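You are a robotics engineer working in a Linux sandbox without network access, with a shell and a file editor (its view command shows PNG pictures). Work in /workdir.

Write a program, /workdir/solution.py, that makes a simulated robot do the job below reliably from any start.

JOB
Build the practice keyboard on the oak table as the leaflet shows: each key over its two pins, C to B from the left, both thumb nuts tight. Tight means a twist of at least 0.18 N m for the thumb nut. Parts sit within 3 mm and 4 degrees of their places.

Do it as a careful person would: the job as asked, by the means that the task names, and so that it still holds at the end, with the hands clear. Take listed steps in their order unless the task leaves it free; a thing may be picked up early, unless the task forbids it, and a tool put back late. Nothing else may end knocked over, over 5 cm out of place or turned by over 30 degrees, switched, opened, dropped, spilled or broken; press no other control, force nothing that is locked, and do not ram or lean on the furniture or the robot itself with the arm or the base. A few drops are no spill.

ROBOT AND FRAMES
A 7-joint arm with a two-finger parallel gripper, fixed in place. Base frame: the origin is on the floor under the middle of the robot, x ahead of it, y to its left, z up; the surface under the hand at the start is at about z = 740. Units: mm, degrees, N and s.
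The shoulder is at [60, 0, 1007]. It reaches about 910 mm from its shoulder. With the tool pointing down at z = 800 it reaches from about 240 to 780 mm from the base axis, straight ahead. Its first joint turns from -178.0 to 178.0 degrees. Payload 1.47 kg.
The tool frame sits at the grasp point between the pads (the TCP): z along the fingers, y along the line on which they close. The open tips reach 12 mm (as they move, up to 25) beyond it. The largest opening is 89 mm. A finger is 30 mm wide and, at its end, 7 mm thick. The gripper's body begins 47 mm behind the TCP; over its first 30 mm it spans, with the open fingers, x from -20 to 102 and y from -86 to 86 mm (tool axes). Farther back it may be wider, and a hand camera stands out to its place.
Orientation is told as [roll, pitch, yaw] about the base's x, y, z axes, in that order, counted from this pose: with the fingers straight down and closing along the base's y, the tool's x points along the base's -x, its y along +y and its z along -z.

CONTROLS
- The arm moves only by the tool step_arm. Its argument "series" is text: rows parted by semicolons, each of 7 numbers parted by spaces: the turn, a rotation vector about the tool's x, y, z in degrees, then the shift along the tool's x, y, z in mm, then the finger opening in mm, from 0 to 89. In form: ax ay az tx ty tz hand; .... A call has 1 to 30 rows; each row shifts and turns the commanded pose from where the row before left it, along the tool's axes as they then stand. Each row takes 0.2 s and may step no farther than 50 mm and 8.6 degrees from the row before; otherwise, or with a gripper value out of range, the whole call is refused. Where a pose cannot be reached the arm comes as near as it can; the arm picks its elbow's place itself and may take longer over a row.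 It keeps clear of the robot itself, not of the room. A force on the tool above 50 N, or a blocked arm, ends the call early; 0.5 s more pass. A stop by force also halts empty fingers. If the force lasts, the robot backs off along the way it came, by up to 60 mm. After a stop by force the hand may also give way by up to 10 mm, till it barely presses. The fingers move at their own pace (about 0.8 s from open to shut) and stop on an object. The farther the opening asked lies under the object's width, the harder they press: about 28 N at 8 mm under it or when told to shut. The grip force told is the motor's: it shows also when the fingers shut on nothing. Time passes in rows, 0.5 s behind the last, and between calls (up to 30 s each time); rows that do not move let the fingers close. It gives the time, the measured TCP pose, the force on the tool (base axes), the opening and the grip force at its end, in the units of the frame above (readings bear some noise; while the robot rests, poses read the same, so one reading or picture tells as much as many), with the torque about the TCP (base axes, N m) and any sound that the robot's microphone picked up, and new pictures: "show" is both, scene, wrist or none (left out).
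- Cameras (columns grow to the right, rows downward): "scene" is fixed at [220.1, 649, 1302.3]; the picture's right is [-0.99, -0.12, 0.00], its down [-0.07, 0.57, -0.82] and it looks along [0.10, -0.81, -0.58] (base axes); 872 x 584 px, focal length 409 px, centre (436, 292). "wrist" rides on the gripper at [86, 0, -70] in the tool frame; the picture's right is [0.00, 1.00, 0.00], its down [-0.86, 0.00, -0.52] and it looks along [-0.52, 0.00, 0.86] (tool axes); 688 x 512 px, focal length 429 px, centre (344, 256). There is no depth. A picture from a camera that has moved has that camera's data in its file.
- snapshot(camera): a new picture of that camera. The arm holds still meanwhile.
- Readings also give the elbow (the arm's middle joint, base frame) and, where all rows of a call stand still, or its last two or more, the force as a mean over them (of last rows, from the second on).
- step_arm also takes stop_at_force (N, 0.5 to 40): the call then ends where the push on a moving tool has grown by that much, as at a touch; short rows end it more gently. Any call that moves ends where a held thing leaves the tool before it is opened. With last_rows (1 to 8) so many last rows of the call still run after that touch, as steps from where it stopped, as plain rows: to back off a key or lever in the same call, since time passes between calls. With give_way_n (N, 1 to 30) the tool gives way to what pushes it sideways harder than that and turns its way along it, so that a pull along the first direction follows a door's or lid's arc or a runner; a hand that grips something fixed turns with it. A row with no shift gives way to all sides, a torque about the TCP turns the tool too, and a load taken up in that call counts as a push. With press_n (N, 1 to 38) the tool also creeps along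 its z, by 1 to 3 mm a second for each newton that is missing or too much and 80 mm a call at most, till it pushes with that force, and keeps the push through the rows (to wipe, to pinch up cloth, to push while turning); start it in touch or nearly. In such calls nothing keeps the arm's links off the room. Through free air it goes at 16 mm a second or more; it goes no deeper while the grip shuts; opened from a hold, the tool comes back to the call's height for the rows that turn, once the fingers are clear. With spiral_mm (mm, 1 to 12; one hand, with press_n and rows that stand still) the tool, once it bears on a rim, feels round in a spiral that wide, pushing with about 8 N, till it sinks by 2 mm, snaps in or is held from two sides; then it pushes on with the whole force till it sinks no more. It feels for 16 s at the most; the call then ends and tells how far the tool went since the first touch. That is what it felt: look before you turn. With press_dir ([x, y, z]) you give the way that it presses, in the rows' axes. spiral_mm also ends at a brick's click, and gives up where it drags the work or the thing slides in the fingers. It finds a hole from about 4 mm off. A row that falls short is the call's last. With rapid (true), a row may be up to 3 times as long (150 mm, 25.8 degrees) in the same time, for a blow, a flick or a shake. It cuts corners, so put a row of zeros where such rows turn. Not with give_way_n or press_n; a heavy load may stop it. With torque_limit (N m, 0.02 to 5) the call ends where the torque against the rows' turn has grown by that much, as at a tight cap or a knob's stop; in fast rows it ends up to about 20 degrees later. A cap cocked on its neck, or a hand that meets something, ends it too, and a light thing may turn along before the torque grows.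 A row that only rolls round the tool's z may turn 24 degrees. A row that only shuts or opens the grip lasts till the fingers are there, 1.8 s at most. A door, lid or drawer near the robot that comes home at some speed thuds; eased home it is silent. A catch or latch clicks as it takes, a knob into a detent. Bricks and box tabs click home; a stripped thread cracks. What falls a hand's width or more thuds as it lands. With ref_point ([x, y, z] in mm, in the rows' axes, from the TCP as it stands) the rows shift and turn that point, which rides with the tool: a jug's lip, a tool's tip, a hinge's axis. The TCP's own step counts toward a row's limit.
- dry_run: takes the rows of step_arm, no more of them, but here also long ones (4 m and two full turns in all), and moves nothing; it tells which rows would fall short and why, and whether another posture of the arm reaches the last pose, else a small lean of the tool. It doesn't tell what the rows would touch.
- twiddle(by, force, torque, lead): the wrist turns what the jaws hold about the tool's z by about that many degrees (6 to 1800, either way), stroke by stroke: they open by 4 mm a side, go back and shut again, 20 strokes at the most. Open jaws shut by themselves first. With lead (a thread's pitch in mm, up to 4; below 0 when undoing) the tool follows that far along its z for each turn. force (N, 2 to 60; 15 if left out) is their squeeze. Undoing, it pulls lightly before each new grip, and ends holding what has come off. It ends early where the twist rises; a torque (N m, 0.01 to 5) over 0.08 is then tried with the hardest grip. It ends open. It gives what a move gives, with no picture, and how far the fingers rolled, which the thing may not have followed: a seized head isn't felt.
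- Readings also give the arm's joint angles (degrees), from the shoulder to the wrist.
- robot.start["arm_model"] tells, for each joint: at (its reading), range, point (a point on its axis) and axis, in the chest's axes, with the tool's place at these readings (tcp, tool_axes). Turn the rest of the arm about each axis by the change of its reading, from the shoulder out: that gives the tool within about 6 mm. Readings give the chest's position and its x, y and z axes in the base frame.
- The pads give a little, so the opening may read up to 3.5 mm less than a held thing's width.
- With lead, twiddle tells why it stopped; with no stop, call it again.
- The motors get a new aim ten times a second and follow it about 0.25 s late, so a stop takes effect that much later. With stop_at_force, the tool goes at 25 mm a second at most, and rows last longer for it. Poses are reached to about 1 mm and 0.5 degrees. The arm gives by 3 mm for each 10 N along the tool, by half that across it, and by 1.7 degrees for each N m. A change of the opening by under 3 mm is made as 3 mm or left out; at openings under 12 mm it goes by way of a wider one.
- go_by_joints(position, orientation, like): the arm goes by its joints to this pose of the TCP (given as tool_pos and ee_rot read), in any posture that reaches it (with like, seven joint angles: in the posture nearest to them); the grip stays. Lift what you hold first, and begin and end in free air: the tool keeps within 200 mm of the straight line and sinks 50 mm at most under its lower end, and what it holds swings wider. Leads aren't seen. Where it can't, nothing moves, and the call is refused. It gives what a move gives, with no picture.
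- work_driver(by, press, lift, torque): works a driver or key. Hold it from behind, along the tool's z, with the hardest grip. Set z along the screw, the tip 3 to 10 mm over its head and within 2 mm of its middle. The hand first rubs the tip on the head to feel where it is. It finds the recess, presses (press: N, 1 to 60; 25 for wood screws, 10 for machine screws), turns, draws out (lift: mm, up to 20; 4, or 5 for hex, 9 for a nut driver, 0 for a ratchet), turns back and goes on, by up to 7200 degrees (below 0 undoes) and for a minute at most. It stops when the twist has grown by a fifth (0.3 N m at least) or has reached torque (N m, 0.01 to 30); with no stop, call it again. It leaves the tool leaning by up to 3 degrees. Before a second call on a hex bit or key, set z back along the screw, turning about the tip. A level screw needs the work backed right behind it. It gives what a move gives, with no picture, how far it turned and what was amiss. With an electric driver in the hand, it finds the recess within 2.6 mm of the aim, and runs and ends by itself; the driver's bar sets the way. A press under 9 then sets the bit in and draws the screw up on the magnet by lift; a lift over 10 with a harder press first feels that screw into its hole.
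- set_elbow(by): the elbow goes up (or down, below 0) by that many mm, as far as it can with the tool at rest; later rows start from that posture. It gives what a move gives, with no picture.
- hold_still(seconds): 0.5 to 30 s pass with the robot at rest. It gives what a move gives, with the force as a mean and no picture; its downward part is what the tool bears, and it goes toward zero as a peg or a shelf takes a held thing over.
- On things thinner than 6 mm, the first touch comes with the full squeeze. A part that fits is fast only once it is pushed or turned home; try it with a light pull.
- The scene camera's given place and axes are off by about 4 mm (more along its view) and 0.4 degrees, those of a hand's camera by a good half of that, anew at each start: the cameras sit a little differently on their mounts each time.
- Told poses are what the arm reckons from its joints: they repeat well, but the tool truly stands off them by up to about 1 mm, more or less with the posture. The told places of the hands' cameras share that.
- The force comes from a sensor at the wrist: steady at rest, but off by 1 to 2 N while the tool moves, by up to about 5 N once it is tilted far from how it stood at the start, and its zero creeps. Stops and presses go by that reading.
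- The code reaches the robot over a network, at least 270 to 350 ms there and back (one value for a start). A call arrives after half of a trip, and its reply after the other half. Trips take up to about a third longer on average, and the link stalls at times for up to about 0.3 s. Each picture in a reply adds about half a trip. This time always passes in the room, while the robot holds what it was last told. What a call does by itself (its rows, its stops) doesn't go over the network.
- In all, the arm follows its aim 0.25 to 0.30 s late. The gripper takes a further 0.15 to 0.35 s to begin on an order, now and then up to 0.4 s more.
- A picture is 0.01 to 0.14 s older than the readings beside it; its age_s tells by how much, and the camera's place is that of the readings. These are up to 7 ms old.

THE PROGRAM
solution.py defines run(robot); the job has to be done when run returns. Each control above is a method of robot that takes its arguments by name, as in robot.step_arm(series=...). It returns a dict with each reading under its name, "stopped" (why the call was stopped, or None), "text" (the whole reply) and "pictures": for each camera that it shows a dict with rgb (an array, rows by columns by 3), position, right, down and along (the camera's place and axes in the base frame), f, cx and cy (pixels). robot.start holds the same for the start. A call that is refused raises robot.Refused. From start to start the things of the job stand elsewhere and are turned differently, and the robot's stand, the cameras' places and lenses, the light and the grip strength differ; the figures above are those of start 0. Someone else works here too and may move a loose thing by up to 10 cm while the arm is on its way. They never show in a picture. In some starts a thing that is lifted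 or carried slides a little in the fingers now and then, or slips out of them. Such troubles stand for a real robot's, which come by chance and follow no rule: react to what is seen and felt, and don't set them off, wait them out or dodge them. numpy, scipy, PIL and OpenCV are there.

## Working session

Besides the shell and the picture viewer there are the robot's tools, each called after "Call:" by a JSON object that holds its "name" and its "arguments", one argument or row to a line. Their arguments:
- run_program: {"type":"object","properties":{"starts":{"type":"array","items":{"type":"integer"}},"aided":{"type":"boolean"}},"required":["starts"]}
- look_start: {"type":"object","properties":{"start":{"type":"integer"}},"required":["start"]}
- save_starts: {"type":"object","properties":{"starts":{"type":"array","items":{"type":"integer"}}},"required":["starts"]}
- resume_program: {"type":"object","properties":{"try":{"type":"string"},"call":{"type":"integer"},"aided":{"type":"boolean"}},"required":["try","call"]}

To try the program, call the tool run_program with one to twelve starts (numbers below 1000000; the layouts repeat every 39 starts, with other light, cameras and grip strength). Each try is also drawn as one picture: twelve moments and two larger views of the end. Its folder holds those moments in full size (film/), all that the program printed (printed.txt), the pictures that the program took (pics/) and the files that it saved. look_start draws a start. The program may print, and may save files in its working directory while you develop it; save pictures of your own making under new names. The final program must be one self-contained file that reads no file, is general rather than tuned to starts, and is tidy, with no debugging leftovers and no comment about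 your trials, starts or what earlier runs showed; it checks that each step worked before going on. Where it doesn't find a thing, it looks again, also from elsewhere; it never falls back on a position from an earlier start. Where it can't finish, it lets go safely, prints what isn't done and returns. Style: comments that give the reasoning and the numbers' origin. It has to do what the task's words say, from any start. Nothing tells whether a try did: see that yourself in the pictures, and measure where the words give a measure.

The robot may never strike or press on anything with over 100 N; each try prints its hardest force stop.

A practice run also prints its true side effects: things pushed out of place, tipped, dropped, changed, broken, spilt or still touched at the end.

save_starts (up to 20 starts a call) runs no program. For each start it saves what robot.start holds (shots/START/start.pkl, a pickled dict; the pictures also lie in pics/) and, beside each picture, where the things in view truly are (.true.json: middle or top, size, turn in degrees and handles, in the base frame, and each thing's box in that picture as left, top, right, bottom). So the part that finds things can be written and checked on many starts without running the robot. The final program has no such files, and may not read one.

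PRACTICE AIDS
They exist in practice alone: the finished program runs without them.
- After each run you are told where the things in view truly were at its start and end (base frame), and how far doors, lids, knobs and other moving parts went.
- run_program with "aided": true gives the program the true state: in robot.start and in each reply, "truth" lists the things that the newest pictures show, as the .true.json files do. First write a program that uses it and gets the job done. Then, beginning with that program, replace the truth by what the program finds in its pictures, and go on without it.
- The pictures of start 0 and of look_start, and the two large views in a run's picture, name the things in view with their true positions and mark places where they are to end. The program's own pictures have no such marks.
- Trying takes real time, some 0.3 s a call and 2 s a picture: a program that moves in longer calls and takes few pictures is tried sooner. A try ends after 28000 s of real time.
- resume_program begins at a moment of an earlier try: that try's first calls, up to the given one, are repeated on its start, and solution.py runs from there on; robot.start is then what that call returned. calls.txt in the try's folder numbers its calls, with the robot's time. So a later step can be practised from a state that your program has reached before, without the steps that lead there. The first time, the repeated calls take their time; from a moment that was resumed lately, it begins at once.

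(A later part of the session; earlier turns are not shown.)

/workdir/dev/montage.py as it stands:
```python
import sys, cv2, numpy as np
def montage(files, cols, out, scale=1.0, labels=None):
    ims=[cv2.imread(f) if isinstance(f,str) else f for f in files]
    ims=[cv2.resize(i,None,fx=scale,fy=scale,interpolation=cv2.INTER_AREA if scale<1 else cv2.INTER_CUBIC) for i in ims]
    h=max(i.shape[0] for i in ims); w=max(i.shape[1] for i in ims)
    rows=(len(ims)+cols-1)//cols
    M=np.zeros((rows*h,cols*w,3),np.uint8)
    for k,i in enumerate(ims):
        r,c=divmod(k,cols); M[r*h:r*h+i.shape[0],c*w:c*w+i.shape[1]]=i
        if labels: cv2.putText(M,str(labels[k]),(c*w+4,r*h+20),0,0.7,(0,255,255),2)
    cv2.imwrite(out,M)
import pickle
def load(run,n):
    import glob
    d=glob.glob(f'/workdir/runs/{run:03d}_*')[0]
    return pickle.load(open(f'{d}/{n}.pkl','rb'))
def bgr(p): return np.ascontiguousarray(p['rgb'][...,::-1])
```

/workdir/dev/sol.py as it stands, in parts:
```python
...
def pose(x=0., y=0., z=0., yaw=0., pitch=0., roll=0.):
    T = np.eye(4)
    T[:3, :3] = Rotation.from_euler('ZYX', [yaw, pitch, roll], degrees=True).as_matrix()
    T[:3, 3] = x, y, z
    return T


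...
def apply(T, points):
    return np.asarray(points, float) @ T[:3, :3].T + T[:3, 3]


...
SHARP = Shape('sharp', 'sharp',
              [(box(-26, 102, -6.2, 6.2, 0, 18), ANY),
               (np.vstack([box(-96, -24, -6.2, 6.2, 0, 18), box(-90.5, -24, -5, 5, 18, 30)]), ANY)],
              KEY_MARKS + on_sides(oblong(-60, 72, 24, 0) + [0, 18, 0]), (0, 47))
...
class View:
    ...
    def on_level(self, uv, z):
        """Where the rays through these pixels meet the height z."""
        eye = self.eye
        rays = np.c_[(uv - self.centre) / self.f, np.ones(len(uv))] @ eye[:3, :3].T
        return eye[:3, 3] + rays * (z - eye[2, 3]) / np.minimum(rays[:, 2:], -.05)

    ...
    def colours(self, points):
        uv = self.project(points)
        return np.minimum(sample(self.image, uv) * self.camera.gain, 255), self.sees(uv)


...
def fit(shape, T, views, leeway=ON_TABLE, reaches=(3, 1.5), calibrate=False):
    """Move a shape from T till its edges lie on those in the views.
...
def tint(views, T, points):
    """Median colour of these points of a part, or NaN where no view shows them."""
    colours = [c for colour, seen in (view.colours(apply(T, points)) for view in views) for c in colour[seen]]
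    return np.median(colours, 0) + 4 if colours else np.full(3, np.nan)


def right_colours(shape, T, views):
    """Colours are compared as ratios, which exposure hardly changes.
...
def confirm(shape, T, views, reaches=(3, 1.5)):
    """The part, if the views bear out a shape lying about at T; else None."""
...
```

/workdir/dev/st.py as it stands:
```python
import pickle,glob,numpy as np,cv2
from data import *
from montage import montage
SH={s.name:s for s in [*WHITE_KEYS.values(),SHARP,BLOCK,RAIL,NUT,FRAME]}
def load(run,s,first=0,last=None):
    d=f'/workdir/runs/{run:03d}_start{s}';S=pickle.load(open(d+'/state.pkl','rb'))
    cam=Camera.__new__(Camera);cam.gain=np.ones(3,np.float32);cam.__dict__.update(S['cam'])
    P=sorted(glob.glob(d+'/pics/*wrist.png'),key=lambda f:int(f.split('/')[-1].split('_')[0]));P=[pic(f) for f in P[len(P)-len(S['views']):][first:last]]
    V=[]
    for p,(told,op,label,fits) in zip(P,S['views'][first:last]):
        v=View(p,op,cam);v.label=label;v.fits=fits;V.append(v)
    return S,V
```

View /workdir/view/a.png

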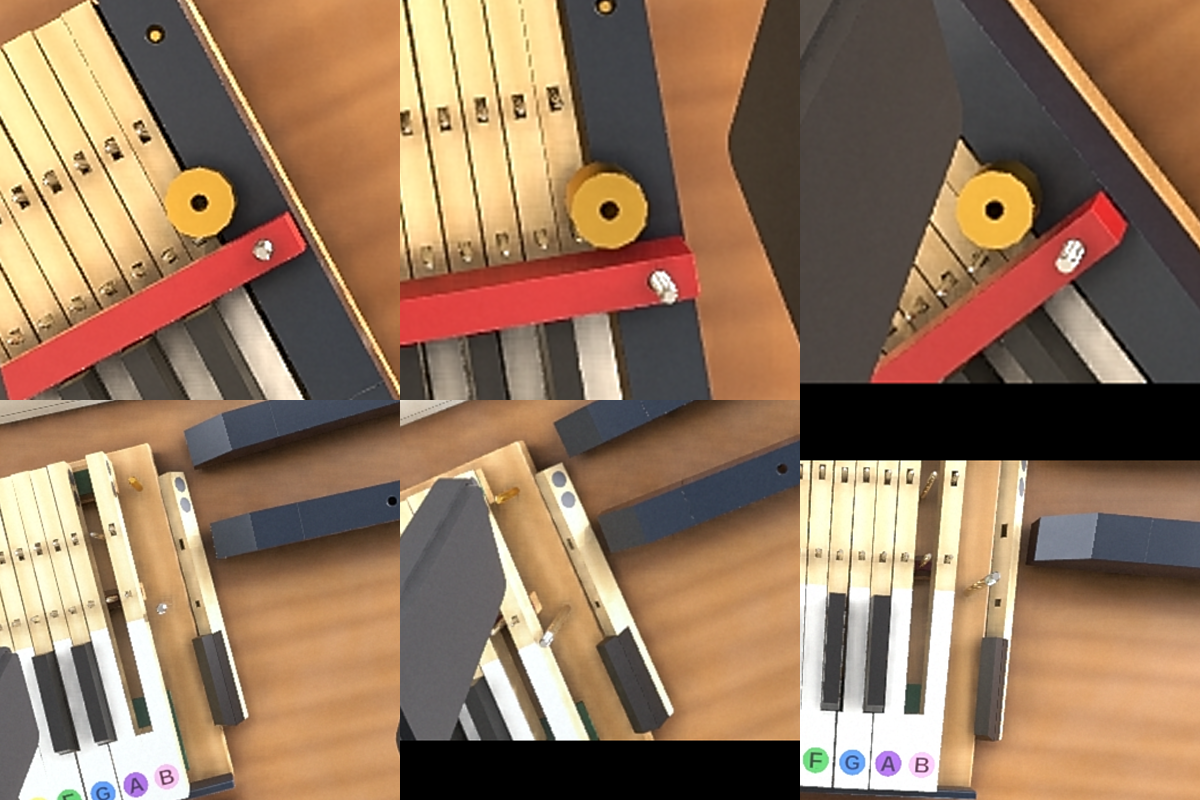

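```bash
cd /workdir/dev; grep "parts\|fallen\|==" ../runs/041_start34/trace.txt | tail -42 | cut -c1-330 | head -30;  python - <<'E'
from st import *
S,V=load(41,34)
T0=pose(504,-101,740,1)@pose(-3)
idx=[i for i,v in enumerate(V) if v.label=='overlook'][-48:]
for i in idx[::4]:
    W=V[i:i+4]
    W=[v for v in W if v.colours(T0[None,:3,3])[1][0]]
    if not W: continue
    T,t=fit(SHARP,T0,W,reaches=(4,2,1.5))
    al=lambda z,*xs:tint(W,T,[[x,0,z] for x in xs]).round()
    print(i,[[float(np.linalg.norm(v.on_level(v.holes,758)-apply(T,[x,0,18]),axis=1).min().round(1)) for x in (0,47)] for v in W],t.astype(int).tolist(),right_colours(SHARP,T,W),bool(confirm(SHARP,T,W)))
E
```

```text
== D key at call 305
== C sharp at call 327
   parts 8 end(541,-247,-92)0.99 sha(444,-212,-87)0.95 sha(497,-210,-91)0.94 sha(403,-252,-93)0.86 sha(350,-216,-87)0.82 key(332,19,90)0.75 thu(472,-371,-42)1.00 thu(356,-395,-53)0.98
   fallen ['sharp'] views [75, 76, 77, 78] sharp q1 (-199.76 -205.35 0.70 | -80.49 0.00 0.00) 0.96 flat
== C sharp at call 351
== D sharp at call 373
   parts 4 sha(496,-213,-91)0.87 key(332,19,90)0.85 sha(350,-216,-87)0.82 thu(472,-371,-42)1.00
   fallen ['sharp'] views [83, 84, 85, 86] sharp q1 (-199.75 -205.30 0.70 | -80.50 0.00 0.00) 0.80 flat
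   parts 7 sha(496,-213,-91)0.98 end(541,-247,-92)0.92 key(332,19,-90)0.92 sha(351,-216,-87)0.86 end(623,-246,-88)0.81 thu(472,-371,-42)0.98 thu(356,-395,-53)0.90
   fallen ['sharp'] views [87, 88, 89, 90, 91, 92, 93, 94, 95]
== D sharp at call 412
== F sharp at call 434
   parts 5 end(622,-246,-88)0.93 sha(404,-253,-93)0.92 end(541,-247,-92)0.88 thu(472,-371,-42)1.00 thu(356,-395,-53)0.97
   fallen ['sharp'] views [100, 101, 102, 103] sharp q1 (-199.72 -205.40 0.70 | -80.43 0.00 0.00) 1.16 flat sharp q2 (-22.34 -127.99 -4.52 | 2.24 8.94 -13.99) 0.66 RAISED
   parts 7 end(541,-247,-92)0.90 key(332,19,90)0.83 sha(404,-253,-93)0.81 end(622,-246,-88)0.79 sha(505,-100,1)0.54 thu(356,-395,-53)0.98 thu(472,-371,-42)0.96
   fallen ['sharp'] views [105, 106, 107, 108] sharp q1 (-199.76 -205.47 0.70 | -80.50 0.00 0.00) 1.15 flat
== F sharp at call 475
== G sharp at call 497
   parts 2 key(332,19,90)0.82 thu(472,-371,-42)1.00
   fallen ['sharp'] views [112, 113, 114, 115] sharp q1 (-199.91 -205.26 0.70 | -80.50 0.00 0.00) 0.98 flat sharp q2 (-21.40 -120.85 -1.53 | -1.48 5.44 -0.03) 0.65 flat
== G sharp at call 507
   parts 1 sha(494,371,86)0.89
== A sharp at call 569
   parts 5 end(541,-247,-92)0.94 end(622,-246,-88)0.82 key(332,19,90)0.80 thu(472,-371,-42)1.00 thu(356,-395,-53)0.96
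   fallen ['sharp'] views [125, 126, 127, 128] sharp q2 (-11.08 -125.91 -1.38 | -178.40 5.44 0.06) 0.71 flat
== A sharp at call 587
   parts 2 key(332,19,90)0.71 thu(356,-395,-53)0.98
   parts 5 end(541,-247,-92)0.98 end(622,-246,-88)0.94 sha(505,-100,1)0.52 thu(472,-372,-42)1.00 thu(356,-395,-53)0.98
   fallen ['key rail'] views [133, 134, 135, 136, 137, 138, 139, 140, 141] key rail q0 (-189.80 -1.61 0.70 | 90.47 -0.00 -0.00) 1.11 flat
== A sharp at call 622
133 [[3.6, 4.9], [3.5, 4.1]] [[88, 27], [52, 34], [16, 7], [20, 4]] True False
137 [[2.5, 3.8], [1.8, 47.3], [44.4, 0.6]] [[84, 39], [102, 55], [24, 15], [15, 9]] False False
141 [[17.5, 63.8]] [[13, 5], [31, 18], [8, 7], [0, 0]] False False
145 [[0.1, 0.6]] [[43, 29], [0, 0], [8, 8], [10, 10]] False False
149 [[3.9, 5.2]] [[45, 35], [37, 28], [8, 3], [12, 5]] True True
153 [[1.2, 0.8], [160.1, 153.7]] [[51, 24], [49, 26], [8, 6], [12, 8]] False False
157 [[43.6, 1.2]] [[33, 18], [35, 25], [8, 6], [10, 7]] False False
165 [[2.9, 1.5], [1.4, 1.2], [34.0, 31.0]] [[136, 69], [34, 16], [24, 13], [32, 19]] True True
169 [[1.4, 1.2], [1.7, 47.6]] [[80, 38], [68, 40], [16, 12], [15, 10]] False False
173 [[2.5, 2.6], [3.1, 3.3]] [[87, 31], [53, 49], [16, 9], [20, 7]] True True
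177 [[3.0, 32.0], [1.6, 47.0], [44.2, 1.2]] [[83, 37], [102, 54], [24, 11], [14, 7]] False False
```

```bash
cd /workdir/src; wc -l *.py; cat a_head.py b_things.py
```

```text
   72 a_head.py
  119 b_things.py
  135 c_arm.py
  500 d_vision.py
  108 e_plan.py
  620 f_job.py
 1554 total
"""Builds the practice keyboard in the leaflet's order: white keys, sharps, end blocks, key rail, thumb nuts.

Everything is found with the hand camera.  Each part is looked at just before it is gripped, measured again
in the fingers, lowered over its pins by feel, and looked at once more where it sits.

Units are mm, degrees and N.  A pose is a 4x4 matrix.  The frame and every part have their own axes: x toward
the back of the keyboard, y to the player's left, z up.  A part's origin is the foot of its main hole; the
frame's is on the table, under the middle of the row of balance pins.
"""
from collections import Counter, namedtuple
from contextlib import suppress
from functools import cache, cached_property
from itertools import product

import cv2
import numpy as np
from scipy.spatial.transform import Rotation


class Trouble(Exception):
    """A step did not work out."""


# ---------------------------------------------------------------- poses

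def pose(x=0., y=0., z=0., yaw=0., pitch=0., roll=0.):
    T = np.eye(4)
    T[:3, :3] = Rotation.from_euler('ZYX', [yaw, pitch, roll], degrees=True).as_matrix()
    T[:3, 3] = x, y, z
    return T


def twist(shift, turn):
    """The pose made of a shift and a rotation vector."""
    T = np.eye(4)
    T[:3, :3] = cv2.Rodrigues(np.radians(np.array(turn, float)))[0]
    T[:3, 3] = shift
    return T


def hand_pose(x, y, z, yaw, lean=0., side=0.):
    """Fingers down, camera toward yaw; lean swings the fingers toward the camera's side."""
    return pose(x, y, z, yaw, -lean, side) @ np.diag([1., -1, -1, 1])


inv = np.linalg.inv


def apply(T, points):
    return np.asarray(points, float) @ T[:3, :3].T + T[:3, 3]


def turn_of(T):
    return Rotation.from_matrix(T[:3, :3]).as_rotvec(degrees=True)


def yaw_of(T):
    return np.degrees(np.arctan2(T[1, 0], T[0, 0]))


def wrap(angle):
    return (angle + 180) % 360 - 180


def raised(T, by):
    return pose(z=by) @ T


def box(x0, x1, y0, y1, z0, z1):
    return np.array([[x, y, z] for x in (x0, x1) for y in (y0, y1) for z in (z0, z1)], float)


# ---------------------------------------------------------------- the things
# All sizes were triangulated from hand-camera pictures of the kit.

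TABLE = 740.
# Heights over the table: where the keys, blocks, rail and nuts come to rest, and the tops of pins and studs.
KEY_SEAT, BLOCK_SEAT, RAIL_SEAT, NUT_SEAT = 29., 17., 49., 63.
KEY_TOP, PIN_TOP, STUD_TOP = 47., 56.2, 74.7
STUD_X, STUD_Y = -14., 98.

# An octave is 164 wide.  As on a piano, C to E share their 3/7 of it among five tails, F to B the rest among seven.
HEAD_PITCH = 164 / 7
SLOTS = ([82 - (k + .5) * 3 * HEAD_PITCH / 5 for k in range(5)]
         + [82 - 3 * HEAD_PITCH - (k + .5) * 4 * HEAD_PITCH / 7 for k in range(7)])
# Each white key: its slot and the hue of its dot.
WHITES = {'C': (0, 3), 'D': (2, 28), 'E': (4, 52), 'F': (5, 120), 'G': (7, 215), 'A': (9, 280), 'B': (11, 338)}

RED, GREEN, BLUE, GREY = np.array([[1., 0, 0], [0, 1, 0], [0, 0, 1], [.4, .4, .2]])
ANY = np.zeros(3)


def oblong(x, length, width, z):
    return np.array([[x + a * length / 2, b * width / 2, z] for a, b in ((-1, -1), (1, -1), (1, 1), (-1, 1))])


def circle(x, r, z, n=12):
    a = np.arange(n) * 2 * np.pi / n
    return np.c_[x + r * np.cos(a), r * np.sin(a), np.full(n, z)]


def on_sides(profile):
    """The same patch on both sides of a key's tail, from its outline in x and height."""
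    return [(np.c_[profile[:, 0], np.full(len(profile), y), profile[:, 1]], -GREY) for y in (-6.2, 6.2)]


class Shape:
    """What a thing looks like: convex solids, and flat marks on its faces.  The marks that face up are its patches.

    Each comes with a tone, the mix of colours that is stronger inside its outline than outside (ANY: unknown).
    """

    def __init__(self, name, kind, solids, marks=(), holes=(), upright=None, quarters=0, turn=np.eye(4)):
        self.name, self.kind, self.solids, self.marks, self.holes = name, kind, solids, marks, holes
        # For a thing that has fallen over: its upright shape, by how many quarters it has turned, and that turn.
        self.upright, self.quarters, self.turn = upright or self, quarters, turn
        self.corners, body = np.vstack([points for points, _ in solids]), solids[0][0]
        (self.front, _, _), (self.back, _, self.height) = self.corners.min(0), self.corners.max(0)
        self.width, self.middle = np.ptp(body[:, 1]), np.array([(self.front + self.back) / 2, 0, self.height / 2])
        self.top = body[:, 2].max()
        self.patches = [mark for mark in marks if mark[0][:, 2].min() > self.top - 1]
        # Lying on a head that stands proud, it sinks about the head's rear edge till its back end is on the table.
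        edge, proud = solids[-1][0][:, 0].max(), body[:, 2].min() - self.corners[:, 2].min()
        self.rest = pose(edge, pitch=np.degrees(np.arctan2(proud, self.back - edge))) @ pose(-edge)


@cache
def rolled(shape, quarters):
    """The shape as it lies after rolling over to its right by so many quarter turns."""
    if not quarters:
        return shape
    turn = pose(roll=90 * quarters)
    across = apply(turn, shape.solids[0][0])[:, 1]
    T = pose(0, -(across.min() + across.max()) / 2, -apply(turn, shape.corners)[:, 2].min()) @ turn
    solids, marks = ([(apply(T, points), tone) for points, tone in pieces] for pieces in (shape.solids, shape.marks))
    return Shape(shape.name, shape.kind, solids, marks, (), shape, quarters, T)


# Two slots go through each key, and two lead weights show on its sides.
KEY_MARKS = [(oblong(x, length, 3.7, z), -GREY) for z in (0, 18) for x, length in ((0, 5), (47, 8.6))] \
    + [mark for x in (76.5, 92.5) for mark in on_sides(circle(x, 6.2, 0) + [0, 9, 0])]


def white_key(name):
    shift = 82 - (list(WHITES).index(name) + .5) * HEAD_PITCH - SLOTS[WHITES[name][0]]
    solids = [(box(-100, 102, -6.2, 6.2, 0, 18), ANY), (box(-148.5, -98, shift - 11.25, shift + 11.25, 0, 18), ANY)]
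    shape = Shape(name + ' key', 'white', solids, KEY_MARKS, (0, 47))
    shape.hue, shape.dot = WHITES[name][1], circle(-131, 7, 18) + [0, shift, 0]
    return shape


WHITE_KEYS = {name: white_key(name) for name in WHITES}
SHARP = Shape('sharp', 'sharp',
              [(box(-26, 102, -6.2, 6.2, 0, 18), ANY),
               (np.vstack([box(-96, -24, -6.2, 6.2, 0, 18), box(-90.5, -24, -5, 5, 18, 30)]), ANY)],
              KEY_MARKS + on_sides(oblong(-60, 72, 24, 0) + [0, 18, 0]), (0, 47))
BLOCK = Shape('end block', 'block',
              [(np.vstack([box(-104, 115.5, -14, 14, 0, 32), box(-134.5, -104, -14, 14, 0, 14.5)]), ANY)],
              [(circle(x, 3.75, z), -GREY) for z in (0, 32) for x in (0, 91)], (0, 91))
RAIL = Shape('key rail', 'rail', [(box(-111, 111, -7.5, 7.5, 0, 14), ANY)],
             [(circle(x, 3.75, 14), -RED) for x in (-98, 98)], (-98, 98))
# A nut's side has the table's colour, so only its top is looked for.
NUT = Shape('thumb nut', 'nut', [(circle(0, 12.9, 14, 24), ANY)], [(circle(0, 3.2, 14), -RED)], (0,))
# Under its disc of 10 mm is a collar of 4 mm.  On its rim, the nut has the collar toward x.
NUT_ON_RIM = Shape(NUT.name, NUT.kind,
                   [(apply(pose(z=12.9, pitch=90), np.vstack([circle(0, r, x, 16) for x in ends])), ANY)
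                    for r, ends in ((12.9, (-5, 5)), (7.5, (5, 9)))], upright=NUT, quarters=1)
NUT_UPTURNED = Shape(NUT.name, NUT.kind, [(circle(0, 12.9, 10, 24), ANY)],
                     [(circle(0, 7.9, 14, 24), GREY), *NUT.marks], upright=NUT, quarters=2)
# The frame is known by its three felts.  BOARD and PINS enclose it.
FRAME = Shape('frame', 'frame',
              [(box(-141, -78.3, -82, 82, 17, 19), -RED), (box(80, 98, -82, 82, 27.7, 29), -RED),
               (box(-3, 3, -82, 82, 27.6, 29), -GREEN)])
BOARD = Shape('board', 'frame', [(box(-157, 109, -113, 113, 0, 30), ANY)])
PINS = Shape('pins', 'frame', [(box(x - 3, x + 3, -80, 80, 0, PIN_TOP), ANY) for x in (0, 47)]
             + [(box(x - 5, x + 5, y - 5, y + 5, 0, STUD_TOP), ANY) for x in (STUD_X, 77) for y in (-STUD_Y, STUD_Y)])
# The room given to a part that stands on end.
POLE = Shape('pole', 'pole', [(box(-40, 40, -40, 40, 0, 280), ANY)])
# The leaflet leans back on a stand; its origin is the middle of its lower edge.
LEAFLET = np.array([[x, y, z] for x, z in ((0, 0), (160, 268), (175, 0)) for y in (-222, 222)], float)

SIDES = {'left': STUD_Y, 'right': -STUD_Y}
Place = namedtuple('Place', 'name shape pose')
# The leaflet's steps 2 to 6; its step 1 is the frame, which lies ready.
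STEPS = [[Place(name + ' key', WHITE_KEYS[name], pose(0, SLOTS[slot], KEY_SEAT)) for name, (slot, _) in WHITES.items()],
         [Place(name + ' sharp', SHARP, pose(0, SLOTS[WHITES[name][0] + 1], KEY_SEAT)) for name in 'CDFGA'],
         [Place(side + ' end block', BLOCK, pose(STUD_X, y, BLOCK_SEAT)) for side, y in SIDES.items()],
         [Place('key rail', RAIL, pose(STUD_X, 0, RAIL_SEAT, 90))],
         [Place(side + ' thumb nut', NUT, pose(STUD_X, y, NUT_SEAT)) for side, y in SIDES.items()]]
```

```bash
cd /workdir/src; cat c_arm.py
```

```text
# ---------------------------------------------------------------- the arm

SHOULDER = np.array([60., 0.])
MAST = 135.                     # the bearing of the stand's mast, as seen from the shoulder
LEVEL = np.diag([-1., 1, -1])   # the tool's axes at roll = pitch = yaw = 0


def bearing(p):
    return np.degrees(np.arctan2(p[1] - SHOULDER[1], p[0] - SHOULDER[0]))


def radius(p):
    return np.hypot(p[0] - SHOULDER[0], p[1] - SHOULDER[1])


def polar(r, angle):
    return SHOULDER + r * np.array([np.cos(np.radians(angle)), np.sin(np.radians(angle))])


def tip_length(opening):
    """How far the fingertips reach beyond the TCP (felt against the table at these openings)."""
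    return np.interp(opening, [0, 13, 28, 50, 70, 89], [24.7, 25.8, 25.4, 23.5, 19.5, 12.4])


class Arm:
    def __init__(self, robot):
        self.robot = robot
        start, model = robot.start, robot.start['arm_model']
        axes, origin = np.array(start['chest axes']).T, np.array(start['chest position'])
        self.zero, self.limits = np.array(model['at']), np.array(model['range'])
        self.pivots = np.array(model['point']) @ axes.T + origin
        self.hinges = np.array(model['axis']) @ axes.T
        self.hinges /= np.linalg.norm(self.hinges, axis=1)[:, None]
        self.home = twist(axes @ model['tcp'] + origin, (0, 0, 0))
        self.home[:3, :3] = axes @ np.array(model['tool_axes']).T
        self.opening, self.aim = 89., self.home
        self.note(start)
        self.aim = self.at

    def note(self, reading):
        """Take in a reply.  Returns why the arm stopped early, or None."""
        self.width, self.angles = reading['width'], np.array(reading['joint angles'])
        self.at = pose(*reading['tool_pos'], *reading['ee_rot'][::-1])
        self.at[:3, :3] = self.at[:3, :3] @ LEVEL
        # Rows are relative, so the commanded pose is only reckoned.  The arm follows it in steps of about 1 mm
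        # and 0.5 degrees; whatever the measured pose differs by beyond half a step corrects the reckoning.
        shift, turn = (self.at - self.aim)[:3, 3], turn_of(self.at @ inv(self.aim))
        aim = twist((0, 0, 0), np.clip(-turn, -.3, .3)) @ self.at
        aim[:3, 3] = self.at[:3, 3] - np.clip(.8 * shift, -.5, .5)
        self.aim = aim
        return reading['stopped']

    def forward(self, q):
        """The tool's pose at these joint angles, and its Jacobian (a radian counts as 300 mm)."""
        T, hinges, pivots = np.eye(4), [], []
        for hinge, pivot, angle in zip(self.hinges, self.pivots, q - self.zero):
            hinges.append(T[:3, :3] @ hinge)
            pivots.append(apply(T, pivot))
            joint = twist((0, 0, 0), hinge * angle)
            joint[:3, 3] = pivot - joint[:3, :3] @ pivot
            T = T @ joint
        T, hinges = T @ self.home, np.array(hinges)
        return T, np.vstack([np.cross(hinges, T[:3, 3] - pivots).T, 300 * hinges.T])

    def joints(self, T):
        """Joint angles for T with the elbow up and a margin to every limit, or None."""
        if np.linalg.norm(apply(T, [0, 0, -270]) - self.pivots[1]) > 725:   # the arm's length up to there
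            return None
        toward = bearing(T[:2, 3])
        q = np.array([toward, 15, 0, 110, 0, 50, wrap(toward - np.degrees(np.arctan2(T[0, 1], -T[1, 1])))])
        moving = [0, 1, 3, 4, 5, 6]
        for _ in range(30):
            here, J = self.forward(q)
            miss = np.r_[T[:3, 3] - here[:3, 3], 300 * np.radians(turn_of(T @ inv(here)))]
            if np.linalg.norm(miss) < .1:
                q[6] = wrap(q[6])
                # Below 38 degrees of elbow bend the arm is stretched out.
                inside = np.all((q > self.limits[:, 0] + .5) & (q < self.limits[:, 1] - .5)) and q[3] > 38
                return q if inside else None
            J = J[:, moving]
            step = np.degrees(np.linalg.solve(J.T @ J + 25 * np.eye(6), J.T @ miss))
            q[moving] += step * min(1, 20 / abs(step).max())
        return None

    def order(self, control, **arguments):
        """Use one of the robot's controls.  Returns why the arm stopped early, or None."""
        try:
            return self.note(getattr(self.robot, control)(**arguments))
        except self.robot.Refused as refusal:
            self.aim = self.at
            raise Trouble(refusal) from None

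    def path(self, start, end):
        """The tool's poses while the joints go evenly from one set of angles to another."""
        return [self.forward(q)[0] for q in np.linspace(start, end, int(abs(end - start).sum() / 3) + 2)[1:]]

    def swing(self, T, angles):
        """Go by the joints.  Unlike rows, this keeps the elbow up and brings the wrist back from its stops."""
        self.aim = T
        orientation = Rotation.from_matrix(T[:3, :3] @ LEVEL).as_euler('xyz', degrees=True)
        try:
            return self.order('go_by_joints', position=T[:3, 3].tolist(), orientation=orientation.tolist(),
                              like=angles.tolist())
        except Trouble:   # the elbow would come near the stand's mast; with rows the arm steers it round
            return self.through(self.path(self.angles, angles) + [T])

    def through(self, poses, opening=None, **options):
        """One row for each pose."""
        if opening is not None:
            self.opening = float(opening)
        for first in range(0, len(poses), 30):
            rows = []
            for T in poses[first:first + 30]:
                step, self.aim = inv(self.aim) @ T, T
                rows.append(' '.join('%.3f' % n for n in (*turn_of(step), *step[:3, 3], self.opening)))
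            stopped = self.order('step_arm', series='; '.join(rows), **options)
            if stopped or np.linalg.norm((self.at - T)[:3, 3]) > 12:
                return stopped or 'the arm has fallen short'
        return None

    def line(self, goal, step=30., opening=None, **options):
        shift, turn = goal[:3, 3] - self.aim[:3, 3], turn_of(inv(self.aim) @ goal)
        n = int(max(1, np.ceil(np.linalg.norm(shift) / step), np.ceil(np.linalg.norm(turn) / 7)))
        poses = [twist(shift * k / n, (0, 0, 0)) @ self.aim @ twist((0, 0, 0), turn * k / n)
                 for k in range(1, n + 1)]
        return self.through(poses, opening, **options)

    def grip(self, opening):
        return self.through([self.aim] * 3, opening)

    def spiral(self):
        """Feel round for the hole, and go down it as far as 3 N will take the part."""
        return self.through([self.aim] * 2, press_n=3, spiral_mm=3)
```

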